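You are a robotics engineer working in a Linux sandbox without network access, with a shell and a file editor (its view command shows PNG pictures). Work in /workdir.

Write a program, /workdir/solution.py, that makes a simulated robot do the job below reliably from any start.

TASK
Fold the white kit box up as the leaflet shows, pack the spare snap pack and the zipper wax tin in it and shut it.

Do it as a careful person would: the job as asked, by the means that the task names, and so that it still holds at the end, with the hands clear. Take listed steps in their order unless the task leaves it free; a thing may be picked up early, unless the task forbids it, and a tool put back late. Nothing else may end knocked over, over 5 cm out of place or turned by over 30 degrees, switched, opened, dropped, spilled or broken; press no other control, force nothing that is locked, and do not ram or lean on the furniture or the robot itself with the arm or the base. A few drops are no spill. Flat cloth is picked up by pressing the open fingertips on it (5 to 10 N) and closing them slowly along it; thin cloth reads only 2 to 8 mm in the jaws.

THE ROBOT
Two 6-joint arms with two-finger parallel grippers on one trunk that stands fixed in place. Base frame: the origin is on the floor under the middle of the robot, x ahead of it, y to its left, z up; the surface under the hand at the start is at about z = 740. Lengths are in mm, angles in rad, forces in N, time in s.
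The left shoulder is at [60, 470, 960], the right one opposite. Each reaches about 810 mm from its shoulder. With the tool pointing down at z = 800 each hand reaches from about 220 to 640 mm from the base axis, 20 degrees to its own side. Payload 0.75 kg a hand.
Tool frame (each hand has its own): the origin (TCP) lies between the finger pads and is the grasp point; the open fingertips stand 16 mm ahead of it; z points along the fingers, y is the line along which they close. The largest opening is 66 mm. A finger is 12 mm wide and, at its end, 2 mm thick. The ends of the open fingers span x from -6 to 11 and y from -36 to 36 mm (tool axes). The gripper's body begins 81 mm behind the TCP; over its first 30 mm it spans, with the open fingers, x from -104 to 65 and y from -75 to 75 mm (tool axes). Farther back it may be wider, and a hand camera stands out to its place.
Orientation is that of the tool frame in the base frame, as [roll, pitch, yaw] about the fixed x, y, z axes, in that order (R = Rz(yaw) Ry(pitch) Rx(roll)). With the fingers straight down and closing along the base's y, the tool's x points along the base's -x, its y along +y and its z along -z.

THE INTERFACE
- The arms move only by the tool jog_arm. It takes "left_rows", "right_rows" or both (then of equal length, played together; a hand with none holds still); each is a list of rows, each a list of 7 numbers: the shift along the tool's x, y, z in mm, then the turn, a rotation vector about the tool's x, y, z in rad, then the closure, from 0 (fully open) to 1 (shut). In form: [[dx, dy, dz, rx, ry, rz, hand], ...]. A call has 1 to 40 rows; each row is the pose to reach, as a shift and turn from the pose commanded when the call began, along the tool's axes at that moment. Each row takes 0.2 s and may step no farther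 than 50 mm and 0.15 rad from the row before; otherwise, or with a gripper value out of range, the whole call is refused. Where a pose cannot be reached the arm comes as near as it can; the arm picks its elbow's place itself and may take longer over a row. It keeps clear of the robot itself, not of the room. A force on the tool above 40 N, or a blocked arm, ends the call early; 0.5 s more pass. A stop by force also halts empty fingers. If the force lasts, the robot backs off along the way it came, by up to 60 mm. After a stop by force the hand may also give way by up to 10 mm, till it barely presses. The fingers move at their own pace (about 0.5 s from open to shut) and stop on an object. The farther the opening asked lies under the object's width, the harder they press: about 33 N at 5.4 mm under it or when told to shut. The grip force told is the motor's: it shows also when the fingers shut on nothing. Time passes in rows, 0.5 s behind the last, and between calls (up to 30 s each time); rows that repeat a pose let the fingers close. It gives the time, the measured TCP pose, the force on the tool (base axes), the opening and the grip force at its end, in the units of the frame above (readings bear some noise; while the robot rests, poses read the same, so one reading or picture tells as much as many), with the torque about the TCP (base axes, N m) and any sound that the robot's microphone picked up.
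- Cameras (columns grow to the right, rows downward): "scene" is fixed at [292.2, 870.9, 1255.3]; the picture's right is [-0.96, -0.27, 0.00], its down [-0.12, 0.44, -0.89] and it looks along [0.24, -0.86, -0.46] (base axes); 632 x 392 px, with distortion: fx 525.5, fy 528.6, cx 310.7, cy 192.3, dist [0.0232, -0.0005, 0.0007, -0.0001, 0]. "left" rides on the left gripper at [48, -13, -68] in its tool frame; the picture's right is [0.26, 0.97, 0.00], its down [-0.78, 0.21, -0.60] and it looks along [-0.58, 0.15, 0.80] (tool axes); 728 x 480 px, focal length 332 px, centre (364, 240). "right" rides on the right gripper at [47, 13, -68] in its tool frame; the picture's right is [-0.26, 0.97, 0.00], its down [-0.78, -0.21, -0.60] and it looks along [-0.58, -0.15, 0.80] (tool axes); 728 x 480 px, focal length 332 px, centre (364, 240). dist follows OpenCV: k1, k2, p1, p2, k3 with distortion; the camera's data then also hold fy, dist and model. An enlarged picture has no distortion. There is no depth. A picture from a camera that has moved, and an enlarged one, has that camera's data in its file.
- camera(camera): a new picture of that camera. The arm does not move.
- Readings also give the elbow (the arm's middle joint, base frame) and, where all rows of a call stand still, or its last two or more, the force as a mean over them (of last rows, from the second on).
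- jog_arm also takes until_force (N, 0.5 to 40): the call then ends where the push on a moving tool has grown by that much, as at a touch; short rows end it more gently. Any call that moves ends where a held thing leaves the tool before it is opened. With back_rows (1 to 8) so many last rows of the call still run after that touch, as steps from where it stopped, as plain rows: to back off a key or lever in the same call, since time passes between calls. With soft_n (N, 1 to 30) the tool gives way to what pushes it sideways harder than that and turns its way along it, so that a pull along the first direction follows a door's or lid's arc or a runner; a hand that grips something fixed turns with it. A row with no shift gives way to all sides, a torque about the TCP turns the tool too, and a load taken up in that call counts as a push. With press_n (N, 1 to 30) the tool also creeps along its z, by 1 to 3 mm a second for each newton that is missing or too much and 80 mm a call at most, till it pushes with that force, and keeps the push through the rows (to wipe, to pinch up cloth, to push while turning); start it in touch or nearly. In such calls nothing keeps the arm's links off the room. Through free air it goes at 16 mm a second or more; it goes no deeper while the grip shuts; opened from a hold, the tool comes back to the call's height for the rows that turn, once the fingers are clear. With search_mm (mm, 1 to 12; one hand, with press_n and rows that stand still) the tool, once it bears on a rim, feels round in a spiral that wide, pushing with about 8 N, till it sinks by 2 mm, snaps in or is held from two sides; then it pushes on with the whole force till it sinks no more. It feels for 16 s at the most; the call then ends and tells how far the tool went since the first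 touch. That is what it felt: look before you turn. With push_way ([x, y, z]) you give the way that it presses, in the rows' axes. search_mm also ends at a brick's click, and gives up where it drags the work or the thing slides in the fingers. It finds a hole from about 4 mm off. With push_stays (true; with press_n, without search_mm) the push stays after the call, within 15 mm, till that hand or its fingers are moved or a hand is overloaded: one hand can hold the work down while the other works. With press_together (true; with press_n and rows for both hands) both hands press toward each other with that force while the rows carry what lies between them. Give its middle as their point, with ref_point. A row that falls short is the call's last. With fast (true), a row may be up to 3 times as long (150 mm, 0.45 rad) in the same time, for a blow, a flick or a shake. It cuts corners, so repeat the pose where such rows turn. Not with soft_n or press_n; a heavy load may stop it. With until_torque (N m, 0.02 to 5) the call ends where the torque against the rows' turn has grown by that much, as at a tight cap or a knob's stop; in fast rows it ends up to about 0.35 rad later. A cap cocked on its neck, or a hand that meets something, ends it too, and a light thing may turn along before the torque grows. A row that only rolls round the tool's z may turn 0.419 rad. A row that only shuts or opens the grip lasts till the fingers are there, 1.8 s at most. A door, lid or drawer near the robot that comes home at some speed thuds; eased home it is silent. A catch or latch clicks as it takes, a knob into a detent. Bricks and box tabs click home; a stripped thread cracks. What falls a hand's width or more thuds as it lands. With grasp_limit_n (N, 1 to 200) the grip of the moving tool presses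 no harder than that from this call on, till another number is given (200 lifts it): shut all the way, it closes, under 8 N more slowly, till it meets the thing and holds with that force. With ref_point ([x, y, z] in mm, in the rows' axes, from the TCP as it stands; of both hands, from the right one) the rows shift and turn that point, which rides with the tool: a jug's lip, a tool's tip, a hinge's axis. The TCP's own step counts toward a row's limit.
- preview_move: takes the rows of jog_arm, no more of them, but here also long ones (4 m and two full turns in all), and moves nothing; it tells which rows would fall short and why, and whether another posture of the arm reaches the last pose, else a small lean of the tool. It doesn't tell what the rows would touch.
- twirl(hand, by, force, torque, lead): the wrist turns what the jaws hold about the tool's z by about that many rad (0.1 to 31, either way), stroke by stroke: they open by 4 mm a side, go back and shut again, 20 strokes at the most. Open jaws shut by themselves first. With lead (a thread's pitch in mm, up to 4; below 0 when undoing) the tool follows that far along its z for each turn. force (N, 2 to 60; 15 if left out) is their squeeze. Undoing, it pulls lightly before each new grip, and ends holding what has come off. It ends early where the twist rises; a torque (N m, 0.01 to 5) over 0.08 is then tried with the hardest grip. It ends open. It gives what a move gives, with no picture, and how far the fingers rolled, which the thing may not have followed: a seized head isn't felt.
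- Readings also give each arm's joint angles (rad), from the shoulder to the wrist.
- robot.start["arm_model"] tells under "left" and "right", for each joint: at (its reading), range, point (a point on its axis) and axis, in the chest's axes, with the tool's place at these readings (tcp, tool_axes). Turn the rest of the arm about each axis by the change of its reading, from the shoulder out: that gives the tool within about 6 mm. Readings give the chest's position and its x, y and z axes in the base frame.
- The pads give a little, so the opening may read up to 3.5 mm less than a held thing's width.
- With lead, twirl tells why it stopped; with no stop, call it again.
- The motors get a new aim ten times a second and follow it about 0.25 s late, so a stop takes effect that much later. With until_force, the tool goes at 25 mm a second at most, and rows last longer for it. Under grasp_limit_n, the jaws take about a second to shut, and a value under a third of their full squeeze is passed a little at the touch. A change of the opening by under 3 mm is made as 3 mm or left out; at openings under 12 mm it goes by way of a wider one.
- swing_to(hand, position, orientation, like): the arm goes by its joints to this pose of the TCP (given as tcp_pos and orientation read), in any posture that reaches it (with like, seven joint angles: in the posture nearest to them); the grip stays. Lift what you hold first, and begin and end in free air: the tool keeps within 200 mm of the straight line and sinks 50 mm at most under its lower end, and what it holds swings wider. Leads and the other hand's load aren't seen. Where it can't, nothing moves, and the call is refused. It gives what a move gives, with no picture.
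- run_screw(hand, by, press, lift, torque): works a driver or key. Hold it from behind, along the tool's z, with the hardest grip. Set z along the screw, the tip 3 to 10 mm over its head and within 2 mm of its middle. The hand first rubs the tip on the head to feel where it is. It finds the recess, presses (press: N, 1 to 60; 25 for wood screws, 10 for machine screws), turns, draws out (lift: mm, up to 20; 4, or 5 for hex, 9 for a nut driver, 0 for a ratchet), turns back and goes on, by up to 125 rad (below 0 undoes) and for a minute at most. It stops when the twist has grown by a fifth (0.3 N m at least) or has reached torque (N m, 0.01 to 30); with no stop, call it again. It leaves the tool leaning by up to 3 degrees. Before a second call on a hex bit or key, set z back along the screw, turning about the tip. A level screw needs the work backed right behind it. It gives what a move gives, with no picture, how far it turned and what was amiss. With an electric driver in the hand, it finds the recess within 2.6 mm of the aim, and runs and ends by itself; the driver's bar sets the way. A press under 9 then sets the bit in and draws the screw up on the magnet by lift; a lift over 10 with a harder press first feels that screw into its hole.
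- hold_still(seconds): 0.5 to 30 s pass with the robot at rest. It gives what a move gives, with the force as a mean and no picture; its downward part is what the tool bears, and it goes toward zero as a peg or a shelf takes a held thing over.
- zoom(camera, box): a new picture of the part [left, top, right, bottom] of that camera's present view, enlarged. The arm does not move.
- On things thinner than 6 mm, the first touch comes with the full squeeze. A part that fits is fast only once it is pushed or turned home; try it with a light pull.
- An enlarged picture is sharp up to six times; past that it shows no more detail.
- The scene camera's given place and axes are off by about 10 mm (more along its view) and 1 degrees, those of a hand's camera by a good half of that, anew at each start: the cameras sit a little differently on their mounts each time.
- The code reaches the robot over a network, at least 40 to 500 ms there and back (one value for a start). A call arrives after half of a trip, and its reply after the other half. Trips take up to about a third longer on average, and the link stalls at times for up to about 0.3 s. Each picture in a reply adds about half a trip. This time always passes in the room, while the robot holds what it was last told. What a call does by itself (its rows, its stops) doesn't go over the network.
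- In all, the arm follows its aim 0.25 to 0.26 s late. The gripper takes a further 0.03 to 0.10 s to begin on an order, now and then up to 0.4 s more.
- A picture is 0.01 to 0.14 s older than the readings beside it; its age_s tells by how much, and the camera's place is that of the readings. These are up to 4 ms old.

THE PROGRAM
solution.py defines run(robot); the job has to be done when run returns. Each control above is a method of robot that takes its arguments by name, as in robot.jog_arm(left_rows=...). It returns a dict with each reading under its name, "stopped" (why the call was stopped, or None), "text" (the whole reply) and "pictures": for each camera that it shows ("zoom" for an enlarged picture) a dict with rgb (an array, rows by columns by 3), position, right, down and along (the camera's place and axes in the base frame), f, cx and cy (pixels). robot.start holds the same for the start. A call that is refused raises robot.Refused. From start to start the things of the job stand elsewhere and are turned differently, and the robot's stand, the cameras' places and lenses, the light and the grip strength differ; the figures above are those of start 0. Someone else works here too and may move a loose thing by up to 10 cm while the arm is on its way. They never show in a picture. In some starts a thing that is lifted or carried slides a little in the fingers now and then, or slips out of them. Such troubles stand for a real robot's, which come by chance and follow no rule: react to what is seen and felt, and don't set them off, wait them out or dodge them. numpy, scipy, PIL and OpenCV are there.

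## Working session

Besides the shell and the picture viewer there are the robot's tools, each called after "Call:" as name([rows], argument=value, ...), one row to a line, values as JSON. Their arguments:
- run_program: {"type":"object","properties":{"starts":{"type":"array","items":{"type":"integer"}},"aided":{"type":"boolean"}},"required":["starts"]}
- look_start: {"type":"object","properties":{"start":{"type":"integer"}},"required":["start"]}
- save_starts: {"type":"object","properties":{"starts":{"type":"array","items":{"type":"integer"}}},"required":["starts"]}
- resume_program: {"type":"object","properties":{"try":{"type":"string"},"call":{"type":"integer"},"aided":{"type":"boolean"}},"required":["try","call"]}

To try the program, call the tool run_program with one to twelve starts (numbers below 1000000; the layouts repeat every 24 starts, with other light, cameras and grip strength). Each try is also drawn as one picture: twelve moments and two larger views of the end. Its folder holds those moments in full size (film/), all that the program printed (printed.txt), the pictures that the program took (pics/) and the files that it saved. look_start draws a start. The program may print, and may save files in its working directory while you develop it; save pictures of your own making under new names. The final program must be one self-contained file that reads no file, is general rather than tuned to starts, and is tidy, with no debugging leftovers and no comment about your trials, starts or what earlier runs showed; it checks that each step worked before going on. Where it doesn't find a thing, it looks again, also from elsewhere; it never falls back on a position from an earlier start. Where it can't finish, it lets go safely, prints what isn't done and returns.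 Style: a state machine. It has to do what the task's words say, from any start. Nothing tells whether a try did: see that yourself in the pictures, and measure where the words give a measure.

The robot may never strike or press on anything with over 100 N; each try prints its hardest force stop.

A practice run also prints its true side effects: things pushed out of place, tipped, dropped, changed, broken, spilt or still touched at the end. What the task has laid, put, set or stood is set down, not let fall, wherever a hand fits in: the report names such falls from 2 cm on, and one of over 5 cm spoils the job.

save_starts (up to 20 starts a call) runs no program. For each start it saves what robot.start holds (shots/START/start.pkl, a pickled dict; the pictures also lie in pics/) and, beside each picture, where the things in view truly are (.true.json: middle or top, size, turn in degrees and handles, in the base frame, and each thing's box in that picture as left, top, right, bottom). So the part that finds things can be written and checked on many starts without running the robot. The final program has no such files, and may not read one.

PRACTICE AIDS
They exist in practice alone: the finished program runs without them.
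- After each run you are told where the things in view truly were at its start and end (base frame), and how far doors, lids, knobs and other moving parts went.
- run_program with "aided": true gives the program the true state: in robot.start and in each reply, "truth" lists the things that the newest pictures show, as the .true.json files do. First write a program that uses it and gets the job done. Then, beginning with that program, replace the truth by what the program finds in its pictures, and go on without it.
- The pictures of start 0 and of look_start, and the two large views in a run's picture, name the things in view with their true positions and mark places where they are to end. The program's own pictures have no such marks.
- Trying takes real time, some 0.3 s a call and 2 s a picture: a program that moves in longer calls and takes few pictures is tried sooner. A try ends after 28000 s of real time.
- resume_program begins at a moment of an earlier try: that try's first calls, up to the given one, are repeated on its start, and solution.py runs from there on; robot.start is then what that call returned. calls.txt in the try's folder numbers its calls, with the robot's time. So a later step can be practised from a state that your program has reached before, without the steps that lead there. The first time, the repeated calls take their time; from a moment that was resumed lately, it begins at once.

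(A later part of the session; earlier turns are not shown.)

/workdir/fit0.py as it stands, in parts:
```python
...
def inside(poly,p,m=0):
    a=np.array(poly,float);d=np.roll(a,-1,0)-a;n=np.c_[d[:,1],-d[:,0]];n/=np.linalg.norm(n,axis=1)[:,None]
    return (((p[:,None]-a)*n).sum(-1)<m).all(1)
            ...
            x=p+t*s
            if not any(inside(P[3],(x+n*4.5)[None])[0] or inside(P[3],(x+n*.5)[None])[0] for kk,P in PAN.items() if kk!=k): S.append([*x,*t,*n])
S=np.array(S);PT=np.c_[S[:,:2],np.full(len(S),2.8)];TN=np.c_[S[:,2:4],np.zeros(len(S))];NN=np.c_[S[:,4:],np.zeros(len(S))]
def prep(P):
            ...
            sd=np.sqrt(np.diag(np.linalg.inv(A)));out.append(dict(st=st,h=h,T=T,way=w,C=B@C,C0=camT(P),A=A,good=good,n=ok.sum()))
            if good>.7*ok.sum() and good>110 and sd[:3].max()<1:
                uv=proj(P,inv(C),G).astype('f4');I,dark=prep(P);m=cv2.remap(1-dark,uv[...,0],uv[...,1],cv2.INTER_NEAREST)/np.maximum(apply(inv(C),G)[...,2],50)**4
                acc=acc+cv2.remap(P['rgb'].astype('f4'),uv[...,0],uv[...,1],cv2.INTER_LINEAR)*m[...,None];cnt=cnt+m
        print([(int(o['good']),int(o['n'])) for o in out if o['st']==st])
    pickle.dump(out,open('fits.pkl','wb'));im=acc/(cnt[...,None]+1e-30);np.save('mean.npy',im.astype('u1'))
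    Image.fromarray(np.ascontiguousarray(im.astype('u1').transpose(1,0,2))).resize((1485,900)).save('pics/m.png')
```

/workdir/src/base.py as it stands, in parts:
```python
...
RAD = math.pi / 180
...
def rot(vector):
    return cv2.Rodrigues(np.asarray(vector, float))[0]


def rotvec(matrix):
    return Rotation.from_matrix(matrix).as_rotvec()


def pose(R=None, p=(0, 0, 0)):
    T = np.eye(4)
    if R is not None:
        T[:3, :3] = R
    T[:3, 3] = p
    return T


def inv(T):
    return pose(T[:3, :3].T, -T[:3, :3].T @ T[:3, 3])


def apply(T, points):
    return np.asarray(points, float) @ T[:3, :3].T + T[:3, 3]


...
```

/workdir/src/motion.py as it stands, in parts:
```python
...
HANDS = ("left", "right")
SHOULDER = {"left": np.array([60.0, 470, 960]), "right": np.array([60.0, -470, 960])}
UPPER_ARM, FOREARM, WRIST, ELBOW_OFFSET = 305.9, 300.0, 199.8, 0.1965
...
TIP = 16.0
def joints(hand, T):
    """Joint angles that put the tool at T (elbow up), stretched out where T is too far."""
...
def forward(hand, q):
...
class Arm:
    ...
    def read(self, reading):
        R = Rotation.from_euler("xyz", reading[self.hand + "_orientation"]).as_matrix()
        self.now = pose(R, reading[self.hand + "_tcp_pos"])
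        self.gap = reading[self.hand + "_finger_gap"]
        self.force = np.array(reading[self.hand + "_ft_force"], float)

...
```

View /workdir/pics/m.png

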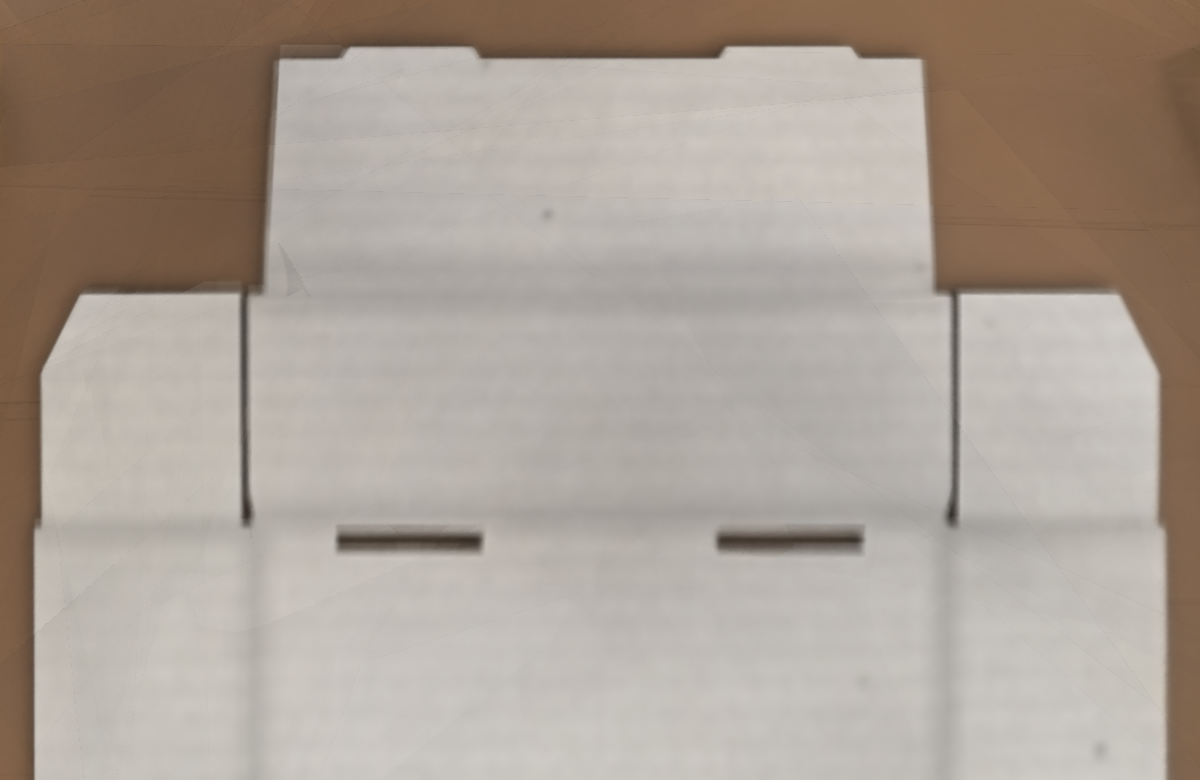

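```bash
cd /workdir; cat > src/card.py <<'E'
from base import *
# ---8<---
# ---------------------------------------------------------------- the box

TABLE = 740.0
HALF_CARD = 1.4


def mirrored(half):
    """Closes an outline given for u >= 0, from the front to the back."""
    return list(half) + [(-u, v) for u, v in reversed(half)]


def blank_panels():
    """The flat blank as name: (parent, point on the crease, axis of the fold, outline).

    u runs across the blank, v from the front wall toward the lid, both from the middle of the floor.
    """
    panels = {
        "floor": (None, None, None, mirrored([(86.5, -66.65), (86.5, 66.65)])),
        "front": ("floor", (0, -66.65), (-1, 0), mirrored([(87.8, -121.65), (87.8, -66.65)])),
        "top": ("front", (0, -121.65), (-1, 0), mirrored([(83.6, -128.35), (83.6, -121.65)])),
        "inner": ("top", (0, -128.35), (-1, 0), mirrored([(80.3, -180.3), (83.6, -128.35)])),
        "back": ("floor", (0, 66.65), (1, 0), mirrored([(85.1, 66.65), (85.1, 121.65)])),
        "lid": ("back", (0, 121.65), (1, 0), mirrored([(82.6, 121.65), (82.6, 244.9)])),
        "flap": ("lid", (0, 244.9), (1, 0), mirrored([(77, 244.9), (65.7, 290.7)])),
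    }
    ear = [(89.4, 63.2), (139.7, 63.2), (139.7, 102), (129.8, 122), (89.4, 122)]
    wing = [(82 + 47.3 * k / 5, 126.5 + 52.5 * (k / 5) ** 2) for k in range(6)] + [(129.2, 219.2), (82, 237.4)]
    for s in (-1, 1):
        def side(points, w=1):
            return [(s * u, w * v) for u, v in points][::s * w]
        panels["side", s] = ("floor", (s * 86.5, 0), (0, -s),
                             side([(86.5, -63.2), (141.5, -63.2), (141.5, 63.2), (86.5, 63.2)]))
        for w in (-1, 1):
            panels["ear", s, w] = (("side", s), (s * 114, w * 63.2), (w, 0), side(ear, w))
        panels["wing", s] = ("lid", (s * 82, 0), (0, -s), side(wing))
        panels["tab", s] = ("inner", None, None, side([(31.8, -183.1), (63.2, -183.1), (65, -180.3), (30, -180.3)]))
    return panels


SLOTS = [[(a, -62.3), (a, -57.6), (b, -57.6), (b, -62.3)] for a, b in ((29.5, 65.7), (-65.7, -29.5))]
E
python - <<'E'
s=open('/workdir/fit0.py').read()
s=s.replace("S=np.array(S);PT","""for a in np.array(SLOTS):
    for i in range(4):
        p,q=a[i],a[(i+1)%4];L=np.linalg.norm(q-p);t=(q-p)/L;n=np.array([t[1],-t[0]])
        for s in np.arange(2,L-1.9,3): S.append([*(p+t*s),*t,*n])
S=np.array(S);PT""").replace("inside(P[3],(x+n*4.5)[None])[0] or ","inside(P[3],(x+n*2.)[None])[0] or ").replace("if good>.7*ok.sum() and","if 0 and").replace(";im=acc/(cnt[...,None]+1e-30);np.save('mean.npy',im.astype('u1'))","").replace("    Image.fromarray(np.ascontiguousarray","    #").replace("print([(int","print(np.mean([o['good']/o['n'] for o in out if o['st']==st]));([(int")
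open('/workdir/fit0.py','w').write(s)
E
python fit0.py; cat > fit2.py <<'E'
import sys; sys.path.insert(0,'src')
from motion import *
import pickle
from scipy.optimize import least_squares
np.set_printoptions(precision=1,suppress=True,linewidth=200)
F=pickle.load(open('fits.pkl','rb'))
def chain(h,q):
    R=np.eye(3);p=SHOULDER[h].copy();ax=[];pt=[]
    for a,(k,d) in zip(q,[(Z,None),(Y,UPPER_ARM*rot(Y*ELBOW_OFFSET)@Z),(Y,FOREARM*Z),(Z,None),(Y,None),(Z,WRIST*Z)]):
        ax.append(R@k);pt.append(p.copy());R=R@rot(k*a)
        if d is not None:p=p+R@d
    return np.array(ax),np.array(pt),pose(R,p)
def grav(h,q):
    ax,pt,T=chain(h,q);m=[(.8,(pt[1]+pt[2])/2,2),(.75,pt[2]*.45+pt[4]*.55,3),(1.0,pt[4]+T[:3,2]*75,6)]
    return np.array([sum(w*9.81*np.cross(c-pt[j],-Z)@ax[j]/1000 for w,c,n in m if j<n) for j in range(6)])
def tw(x): return pose(rot(x[3:]/1000),x[:3])
for st in (20,3,7):
  for h in HANDS:
    D=[f for f in F if f['st']==st and f['h']==h and f['good']>.8*f['n'] and np.sqrt(np.diag(np.linalg.inv(f['A'])))[:3].max()<1.2]
    Q=[joints(h,f['T']) for f in D];G=[grav(h,q) for q in Q];M=inv(D[0]['T'])@D[0]['C0']
    tipc=apply(inv(M),TIP*Z)
    def res(x,mode):
        o=[]
        for f,q,g in zip(D,Q,G):
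            d=x[:6].copy()
            if 'g' in mode: d+=x[12:18]*g
            if 's' in mode: d+=x[18:24]*np.tanh(g/.05)
            if 'w' in mode: d+=x[24:30]*f['way']
            if 'k' in mode: d+=x[30:36]*(q-Q[0])
            C=forward(h,q+d/1000)@M@tw(x[6:12]);o.append(np.r_[apply(C,tipc)-apply(f['C'],tipc),rotvec(C[:3,:3]@f['C'][:3,:3].T)/RAD*3])
        return np.r_[np.ravel(o),x[:6]/40,x[6:9]/5,x[9:12]/10,x[12:]/40]
    r=res(np.zeros(36),'')[:len(D)*6].reshape(-1,6);print(st,h,len(D),'raw',np.sqrt((r**2).mean(0))/[1,1,1,3,3,3])
    for mode in ['','g','gs','gw','gk']:
        s=least_squares(res,np.zeros(36),args=(mode,),loss='soft_l1');r=s.fun[:len(D)*6].reshape(-1,6)
        print('  ',mode.ljust(3),(np.sqrt((r**2).mean(0))/[1,1,1,3,3,3]).round(2).tolist(),s.x[:6],s.x[6:12],*[s.x[12+6*i:18+6*i] for i,c in enumerate('gswk') if c in mode])
E
python fit2.py
```

```text
0.9429718752314602
0.936117245852758
0.939489318267078
20 left 26 raw [2.5 2.2 5.2 2.4 1.3 2. ]
       [0.52, 0.82, 0.79, 0.13, 0.21, 0.14] [ 12.4  -6.6   5.8 -52.2 -13.7   0.5] [ 1.1 -0.1 -3.3 -5.9  2.3  1.4]
   g   [0.51, 0.73, 0.73, 0.12, 0.21, 0.14] [ 12.2 -13.2  -2.  -51.7 -14.3  -0. ] [ 1.1 -0.3 -2.9 -5.7  2.2  1.4] [-0.   0.6  2.4 -2.5  2.6  0. ]
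   gs  [0.5, 0.73, 0.73, 0.12, 0.21, 0.14] [ 12.2  -6.6  -1.  -51.7 -14.2  -0. ] [ 1.1 -0.3 -2.9 -5.6  2.2  1.4] [ 0.   0.6  2.4  5.2  2.9 -0. ] [-0.  -6.6 -1.  -1.1 -0.2  0. ]
   gw  [0.5, 0.74, 0.72, 0.12, 0.21, 0.14] [ 12.2 -13.6  -1.8 -51.7 -14.3   0. ] [ 1.1 -0.4 -2.8 -5.7  2.2  1.4] [ 0.   0.6  2.3 -1.4  5.  -0. ] [0.1 0.2 0.1 0.2 0.3 0.2]
   gk  [0.5, 0.59, 0.71, 0.12, 0.22, 0.14] [ 12.3   6.3  12.  -51.6 -14.1  -0.1] [ 0.9 -0.2 -3.  -5.4  2.1  1.3] [-0.  -1.9 -1.4 -5.6 -1.4  0. ] [ -0.7   5.7 -10.   -1.9  -8.4   0. ]
20 right 24 raw [7.5 5.9 4.5 1.  0.7 1.9]
       [0.7, 1.13, 0.87, 0.17, 0.25, 0.16] [  7.5 -10.8  10.6  -7.1 -15.1  39.8] [-2.6 -6.4 -7.3 -4.7  6.   8.8]
   g   [0.61, 1.07, 0.87, 0.18, 0.28, 0.15] [  7.7 -11.7   9.1  -7.7 -17.   40. ] [-2.6 -6.5 -7.2 -4.3  6.2  9.1] [ 0.   0.   0.6 -3.6 14.3  0. ]
   gs  [0.6, 1.05, 0.88, 0.19, 0.28, 0.15] [  7.6  -5.7   3.8  -7.7 -15.5  39.9] [-2.6 -6.5 -7.2 -4.2  6.2  9.1] [ 0.  -0.   1.   1.2 19.2 -0. ] [ 0.  -5.7  3.8 -0.7 -2.3  0. ]
   gw  [0.62, 1.0, 0.88, 0.17, 0.28, 0.17] [  7.8 -11.7   9.1  -7.  -16.7  40.1] [-2.7 -6.4 -7.3 -4.7  6.3  9.1] [ 0.   0.1  0.5  6.4 10.  -0. ] [-0.4 -0.4 -0.3  1.4 -0.1 -0. ]
   gk  [0.71, 0.76, 0.79, 0.18, 0.25, 0.14] [  7.5  35.3   3.4  -7.5 -18.7  41.8] [-2.6 -6.2 -7.9 -3.9  6.1  9. ] [ 0.  -5.2  2.2 -7.   8.2  0. ] [-8.7 21.6 -4.2 -1.8 -0.8 -1.1]
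3 left 23 raw [4.  4.4 3.7 0.9 1.6 4.3]
       [0.58, 0.81, 0.92, 0.2, 0.22, 0.21] [ 11.3   2.3  -1.1 -27.4   5.7 -50.8] [0.6 7.4 0.5 0.5 7.1 1.8]
   g   [0.72, 0.68, 0.72, 0.17, 0.22, 0.21] [ 11.   -9.1   6.9 -26.9   3.7 -51.3] [0.7 7.2 0.9 0.9 6.9 1.7] [-0.   1.2 -1.8 -9.9 15.7  0. ]
   gs  [0.72, 0.67, 0.72, 0.18, 0.22, 0.21] [ 11.   -4.7   3.8 -26.9   2.3 -51.3] [0.7 7.2 0.9 1.  6.9 1.6] [-0.   1.2 -2.  -7.6 12.5  0. ] [-0.  -4.7  3.8 -0.3  2.   0. ]
   gw  [0.72, 0.73, 0.7, 0.16, 0.21, 0.16] [ 11.  -11.1   5.1 -27.    3.9 -51.4] [0.6 7.  1.2 1.  6.9 1.7] [ 0.   1.4 -1.4 -3.5 20.1  0. ] [0.3 0.4 0.7 0.7 0.8 2.5]
   gk  [0.72, 0.62, 0.63, 0.17, 0.22, 0.2] [ 11.2  27.7  -4.9 -28.1   2.9 -48.4] [0.7 7.5 0.5 1.1 6.7 1.6] [-0.  -2.7  1.4  1.7  7.1 -0. ] [-2.4 19.4 -0.5  6.5 -4.   1.6]
3 right 26 raw [ 7.2 10.2  2.1  0.5  2.8  1. ]
       [0.81, 1.55, 1.4, 0.22, 0.33, 0.21] [ 24.1 -10.7  16.2 -39.2 -36.5  17. ] [ 4.3  3.6  6.6 -2.1 -2.9 -1.7]
   g   [0.67, 1.34, 1.41, 0.24, 0.27, 0.21] [ 24.4 -19.4  -3.1 -40.  -37.8  17.9] [ 4.1  3.3  6.9 -2.1 -2.1 -1.1] [-0.   0.6  5.9  4.5 -6.6  0. ]
   gs  [0.67, 1.34, 1.4, 0.25, 0.28, 0.21] [ 24.4 -10.   -0.6 -40.  -38.8  17.9] [ 4.1  3.3  6.9 -2.1 -2.1 -1. ] [ 0.   0.7  5.4  6.7 -8.3  0. ] [  0.  -10.   -0.6  -0.4   1.6   0. ]
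   gw  [0.64, 1.3, 1.39, 0.24, 0.25, 0.19] [ 24.6 -16.   -4.6 -39.3 -38.5  17.9] [ 4.1  3.4  6.7 -1.9 -2.1 -1. ] [ 0.   0.3  6.3 10.7 -6.1 -0. ] [ 0.1  0.4 -0.   1.8  0.4  2.2]
   gk  [0.57, 1.18, 1.21, 0.26, 0.27, 0.2] [ 24.2  18.7  35.9 -39.8 -41.   18.2] [ 4.1  3.2  7.  -1.4 -1.7 -0.7] [-0.  -3.5 -2.  -5.  13.9  0. ] [ -2.1  15.  -10.2  -4.5   1.9  -0.6]
7 left 23 raw [2.5 2.3 2.  1.3 0.7 1.1]
       [0.99, 0.72, 0.58, 0.21, 0.26, 0.2] [ -8.1  11.4 -19.1  27.5  20.8 -37.2] [-1.2  3.5 -0.2 -5.1  3.7  0.7]
   g   [0.88, 0.59, 0.61, 0.22, 0.26, 0.17] [ -7.9  16.6  -2.7  27.3  19.8 -36.8] [-1.3  4.  -1.1 -5.6  3.9  0.9] [ -0.   -0.2  -4.7 -13.7   3.    0. ]
   gs  [0.9, 0.57, 0.61, 0.22, 0.25, 0.17] [ -7.9   8.6  -1.7  27.3  20.8 -36.9] [-1.3  4.1 -1.3 -5.6  3.9  0.9] [ 0.  -0.3 -4.5 -2.7  5.5 -0. ] [-0.   8.6 -1.7 -1.6 -1.7  0. ]
   gw  [0.74, 0.54, 0.53, 0.2, 0.25, 0.16] [ -7.8  18.4 -12.2  27.3  20.9 -37.1] [-1.3  3.9 -0.9 -6.   4.   1. ] [ 0.  -0.5 -2.4 -2.7  4.3 -0. ] [-0.3  2.   2.7  1.3  0.4  1.5]
   gk  [0.54, 0.55, 0.58, 0.2, 0.26, 0.19] [ -7.1  -8.7 -18.   26.4  17.1 -35.6] [-1.1  4.7 -2.5 -5.6  4.3  1.1] [ 0.   3.1 -1.6 -3.1  5.3 -0. ] [ -8.  -12.5   9.8   3.7   9.1   0.9]
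7 right 26 raw [ 6.   8.2 10.8  2.6  0.4  2.5]
       [1.03, 1.02, 1.28, 0.15, 0.29, 0.21] [  4.5  18.7 -27.6 -31.4  41.1 -22.4] [  1.2   3.1 -15.5  -1.1  -4.4  -5.5]
   g   [0.92, 0.96, 0.94, 0.16, 0.29, 0.2] [  4.3  32.8 -19.5 -31.5  40.7 -22.8] [  1.3   3.6 -16.4  -2.   -4.4  -5.6] [ 0.  -1.2 -2.7 -8.   2.2  0. ]
   gs  [0.9, 0.95, 0.93, 0.16, 0.29, 0.19] [  4.3  17.  -11.  -31.6  41.5 -22.8] [  1.3   3.6 -16.6  -2.   -4.5  -5.7] [ 0.  -1.3 -2.1  2.4  2.8 -0. ] [  0.   17.  -11.   -1.6  -1.2   0. ]
   gw  [0.81, 0.86, 0.92, 0.11, 0.28, 0.17] [  4.5  35.3 -24.1 -30.6  40.6 -23.2] [  1.2   3.7 -16.5  -1.9  -4.5  -5.7] [ 0.  -1.5 -1.4  2.4 -0.5 -0. ] [-0.9  0.9  1.8  1.9  1.6  1.5]
   gk  [0.83, 0.65, 0.91, 0.15, 0.27, 0.2] [  5.8  35.7 -33.4 -31.6  39.6 -22.7] [  1.1   4.1 -17.5  -2.1  -4.8  -5.9] [ 0.  -1.3  1.   8.6 -1.9  0. ] [-14.6   2.8   6.2   6.5   6.2  -0.3]
```

```bash
cd /workdir && ls && wc -l src/*.py *.py
```

```text
a1.py
a2.py
fit0.py
fit1.py
fit2.py
fits.pkl
geo0.py
geo1.py
mean.npy
mock.py
mont.py
pics
runs
shots
solution.py
src
start0
t1.py
t2.py
top.py
   58 src/base.py
   42 src/card.py
   86 src/dev.py
   27 src/dev2.py
   42 src/hand0.py
   32 src/kin0.py
  176 src/motion.py
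   18 a1.py
   17 a2.py
   59 fit0.py
   25 fit1.py
   35 fit2.py
   23 geo0.py
   13 geo1.py
   44 mock.py
    9 mont.py
   17 solution.py
   11 t1.py
   22 t2.py
   15 top.py
  771 total
```

```bash
cd /workdir && cat src/base.py src/motion.py src/card.py
```

```text
import math
import numpy as np
import cv2
from scipy.spatial.transform import Rotation

X, Y, Z = np.eye(3)
RAD = math.pi / 180


def unit(v):
    v = np.asarray(v, float)
    return v / np.linalg.norm(v)


def rot(vector):
    return cv2.Rodrigues(np.asarray(vector, float))[0]


def rotvec(matrix):
    return Rotation.from_matrix(matrix).as_rotvec()


def pose(R=None, p=(0, 0, 0)):
    T = np.eye(4)
    if R is not None:
        T[:3, :3] = R
    T[:3, 3] = p
    return T


def inv(T):
    return pose(T[:3, :3].T, -T[:3, :3].T @ T[:3, 3])


def apply(T, points):
    return np.asarray(points, float) @ T[:3, :3].T + T[:3, 3]


def turn_about(point, vector):
    R = rot(vector)
    return pose(R, np.asarray(point, float) - R @ np.asarray(point, float))


def blend(A, B, t):
    return pose(A[:3, :3] @ rot(t * rotvec(A[:3, :3].T @ B[:3, :3])), (1 - t) * A[:3, 3] + t * B[:3, 3])


def axes(z, x=None, y=None):
    z = unit(z)
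    if x is not None:
        x = unit(np.asarray(x, float) - z * (z @ x))
        return np.column_stack([x, np.cross(z, x), z])
    y = unit(np.asarray(y, float) - z * (z @ y))
    return np.column_stack([np.cross(y, z), y, z])


def wrap(a):
    return (a + math.pi) % (2 * math.pi) - math.pi
from base import *
# ---8<---
# ---------------------------------------------------------------- arms

HANDS = ("left", "right")
SHOULDER = {"left": np.array([60.0, 470, 960]), "right": np.array([60.0, -470, 960])}
UPPER_ARM, FOREARM, WRIST, ELBOW_OFFSET = 305.9, 300.0, 199.8, 0.1965
JOINT_LOW = np.array([-3.05, -1.7, 0.035, -3.05, -1.833, -3.05])
JOINT_HIGH = np.array([3.05, 1.222, 3.107, 3.05, 2.199, 3.05])
TIP = 16.0


def joints(hand, T):
    """Joint angles that put the tool at T (elbow up), stretched out where T is too far."""
    R = T[:3, :3]
    w = T[:3, 3] - WRIST * R[:, 2] - SHOULDER[hand]
    azimuth, radius = math.atan2(w[1], w[0]), math.hypot(w[0], w[1])
    d = min(np.linalg.norm(w), UPPER_ARM + FOREARM - 1e-6)
    bend = math.acos((d * d - UPPER_ARM ** 2 - FOREARM ** 2) / (2 * UPPER_ARM * FOREARM))
    lean = math.atan2(radius, w[2]) - math.atan2(FOREARM * math.sin(bend), UPPER_ARM + FOREARM * math.cos(bend))
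    M = (rot(Z * azimuth) @ rot(Y * (lean + bend))).T @ R
    return np.array([azimuth, lean - ELBOW_OFFSET, bend + ELBOW_OFFSET, math.atan2(M[1, 2], M[0, 2]),
                     math.acos(np.clip(M[2, 2], -1, 1)), math.atan2(M[2, 1], -M[2, 0])])


def forward(hand, q):
    R = rot(Z * q[0]) @ rot(Y * q[1])
    p = SHOULDER[hand] + R @ rot(Y * ELBOW_OFFSET) @ Z * UPPER_ARM
    R = R @ rot(Y * q[2])
    p = p + R @ Z * FOREARM
    R = R @ rot(Z * q[3]) @ rot(Y * q[4]) @ rot(Z * q[5])
    return pose(R, p + R @ Z * WRIST)


def spare(hand, T):
    """How far (rad) the arm is from its nearest limit or from the wrist's dead point; negative if T is out of reach."""
    q = joints(hand, T)
    return min((q - JOINT_LOW).min(), (JOINT_HIGH - q).min(), q[4] - 0.15, q[2] - ELBOW_OFFSET - 0.1)


def trailing(hand, T):
    """How far each joint trails its command by friction, when turning forward and when turning back."""
    radius = np.linalg.norm((T[:3, 3] - SHOULDER[hand])[:2])
    return (np.array([-3.5, 2, -2.5, -5, -4.5, -5]) / 1000,
            np.array([3.2, 6.7 + 0.072 * radius, 15.3, 5, 5, 5]) / 1000)


class Arm:
    """Keeps track of one arm's command and leads it by the friction of its joints."""

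    def __init__(self, hand, reading):
        self.hand = hand
        self.read(reading)
        self.aim = self.now.copy()
        self.closure = 1 - self.gap / 66

    def read(self, reading):
        R = Rotation.from_euler("xyz", reading[self.hand + "_orientation"]).as_matrix()
        self.now = pose(R, reading[self.hand + "_tcp_pos"])
        self.gap = reading[self.hand + "_finger_gap"]
        self.force = np.array(reading[self.hand + "_ft_force"], float)

    @property
    def tip(self):
        return apply(self.now, TIP * Z)

    def lead(self, wanted):
        """Commands that make the tool pass through the wanted poses."""
        last = joints(self.hand, self.now)
        lag = wrap(last - joints(self.hand, self.aim))
        self.way = np.zeros(6)
        commands = []
        for T in wanted:
            q = joints(self.hand, T)
            change = wrap(q - last)
            moved = np.abs(change) > 0.0015
            self.way[moved] = np.sign(change[moved])
            last = np.where(moved, q, last)
            ahead, back = trailing(self.hand, T)
            lag = np.where(self.way > 0, ahead, np.where(self.way < 0, back, lag))
            commands.append(forward(self.hand, q - lag))
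        return commands

    def relearn(self):
        """After a move through free air, the reading tells where the command must lie."""
        q = joints(self.hand, self.now)
        ahead, back = trailing(self.hand, self.now)
        lag = np.clip(wrap(q - joints(self.hand, self.aim)), ahead, back)
        self.aim = forward(self.hand, q - np.where(self.way > 0, ahead, np.where(self.way < 0, back, lag)))


def between(paths, step, turn):
    """Fills in equally long lists of poses so that no hand steps farther than step (mm) or turn (rad)."""
    filled = {hand: [] for hand in paths}
    for i in range(1, len(next(iter(paths.values())))):
        count = 1
        for path in paths.values():
            D = inv(path[i - 1]) @ path[i]
            count = max(count, math.ceil(np.linalg.norm(D[:3, 3]) / step),
                        math.ceil(np.linalg.norm(rotvec(D[:3, :3])) / turn))
        for hand, path in paths.items():
            filled[hand] += [blend(path[i - 1], path[i], (k + 1) / count) for k in range(count)]
    return filled


class Arms:
    def __init__(self, robot):
        self.robot = robot
        self.arm = {hand: Arm(hand, robot.start) for hand in HANDS}
        self.take(robot.start)

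    def __getitem__(self, hand):
        return self.arm[hand]

    def take(self, reply):
        self.reply = reply
        for hand, arm in self.arm.items():
            if hand + "_tcp_pos" in reply:
                arm.read(reply)
        return reply

    def send(self, commands, **options):
        """Plays commanded poses; returns False if the robot stopped early."""
        commands = between({hand: [self[hand].aim] + list(path) for hand, path in commands.items()}, 48, 0.145)
        for first in range(0, len(next(iter(commands.values()))), 40):
            rows = {}
            for hand, path in commands.items():
                arm = self[hand]
                steps = [inv(arm.aim) @ T for T in path[first:first + 40]]
                rows[hand + "_rows"] = [[*map(float, D[:3, 3]), *map(float, rotvec(D[:3, :3])), arm.closure]
                                        for D in steps]
                arm.aim = path[first:first + 40][-1]
            self.take(self.robot.jog_arm(**rows, **options))
            if self.reply["stopped"]:
                for hand in commands:
                    self[hand].aim = self[hand].now.copy()
                return False
        return True

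    def move(self, speed=150, free=True, rest=0, gap=None, **paths):
        """Moves the tools through the given poses (one pose or a list for each hand), at speed in mm/s."""
        paths = {hand: [self[hand].now] + (path if isinstance(path, list) else [path]) for hand, path in paths.items()}
        wanted = between(paths, speed * 0.2, min(0.12, speed * 0.0016))
        for hand in paths:
            if gap is not None:
                self[hand].closure = float(1 - (gap[hand] if isinstance(gap, dict) else gap) / 66)
        done = self.send({hand: self[hand].lead(path + path[-1:] * rest) for hand, path in wanted.items()})
        if done and free:
            for hand in paths:
                self[hand].relearn()
        return done

    def travel(self, gap=None, **goals):
        """Goes to the goals evenly in joint angles, which keeps the wrist in its posture."""
        ends = {hand: (joints(hand, self[hand].now), joints(hand, T)) for hand, T in goals.items()}
        count = max(math.ceil(np.abs(b - a).max() / 0.07) for a, b in ends.values()) + 1
        return self.move(220, gap=gap, **{hand: [forward(hand, a + (b - a) * (k + 1) / count) for k in range(count)]
                                          for hand, (a, b) in ends.items()})

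    def miss(self, hand, T):
        return np.linalg.norm(self[hand].tip - apply(T, TIP * Z))

    def place(self, within=1.2, speed=150, gap=None, **paths):
        """A move through free air that is corrected until the fingertips are read at their goal."""
        done = self.move(speed, gap=gap, **paths)
        goals = {hand: path[-1] if isinstance(path, list) else path for hand, path in paths.items()}
        for _ in range(3):
            goals = {hand: T for hand, T in goals.items() if self.miss(hand, T) > within}
            if not done or not goals:
                break
            done = self.move(speed, **goals)
        return done

    def grip(self, hand, gap, **options):
        self[hand].closure = float(1 - gap / 66)
        return self.send({hand: [self[hand].aim]}, **options)
from base import *
# ---8<---
# ---------------------------------------------------------------- the box

TABLE = 740.0
HALF_CARD = 1.4


def mirrored(half):
    """Closes an outline given for u >= 0, from the front to the back."""
    return list(half) + [(-u, v) for u, v in reversed(half)]


def blank_panels():
    """The flat blank as name: (parent, point on the crease, axis of the fold, outline).

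    u runs across the blank, v from the front wall toward the lid, both from the middle of the floor.
    """
    panels = {
        "floor": (None, None, None, mirrored([(86.5, -66.65), (86.5, 66.65)])),
        "front": ("floor", (0, -66.65), (-1, 0), mirrored([(87.8, -121.65), (87.8, -66.65)])),
        "top": ("front", (0, -121.65), (-1, 0), mirrored([(83.6, -128.35), (83.6, -121.65)])),
        "inner": ("top", (0, -128.35), (-1, 0), mirrored([(80.3, -180.3), (83.6, -128.35)])),
        "back": ("floor", (0, 66.65), (1, 0), mirrored([(85.1, 66.65), (85.1, 121.65)])),
        "lid": ("back", (0, 121.65), (1, 0), mirrored([(82.6, 121.65), (82.6, 244.9)])),
        "flap": ("lid", (0, 244.9), (1, 0), mirrored([(77, 244.9), (65.7, 290.7)])),
    }
    ear = [(89.4, 63.2), (139.7, 63.2), (139.7, 102), (129.8, 122), (89.4, 122)]
    wing = [(82 + 47.3 * k / 5, 126.5 + 52.5 * (k / 5) ** 2) for k in range(6)] + [(129.2, 219.2), (82, 237.4)]
    for s in (-1, 1):
        def side(points, w=1):
            return [(s * u, w * v) for u, v in points][::s * w]
        panels["side", s] = ("floor", (s * 86.5, 0), (0, -s),
                             side([(86.5, -63.2), (141.5, -63.2), (141.5, 63.2), (86.5, 63.2)]))
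        for w in (-1, 1):
            panels["ear", s, w] = (("side", s), (s * 114, w * 63.2), (w, 0), side(ear, w))
        panels["wing", s] = ("lid", (s * 82, 0), (0, -s), side(wing))
        panels["tab", s] = ("inner", None, None, side([(31.8, -183.1), (63.2, -183.1), (65, -180.3), (30, -180.3)]))
    return panels


SLOTS = [[(a, -62.3), (a, -57.6), (b, -57.6), (b, -62.3)] for a, b in ((29.5, 65.7), (-65.7, -29.5))]
```

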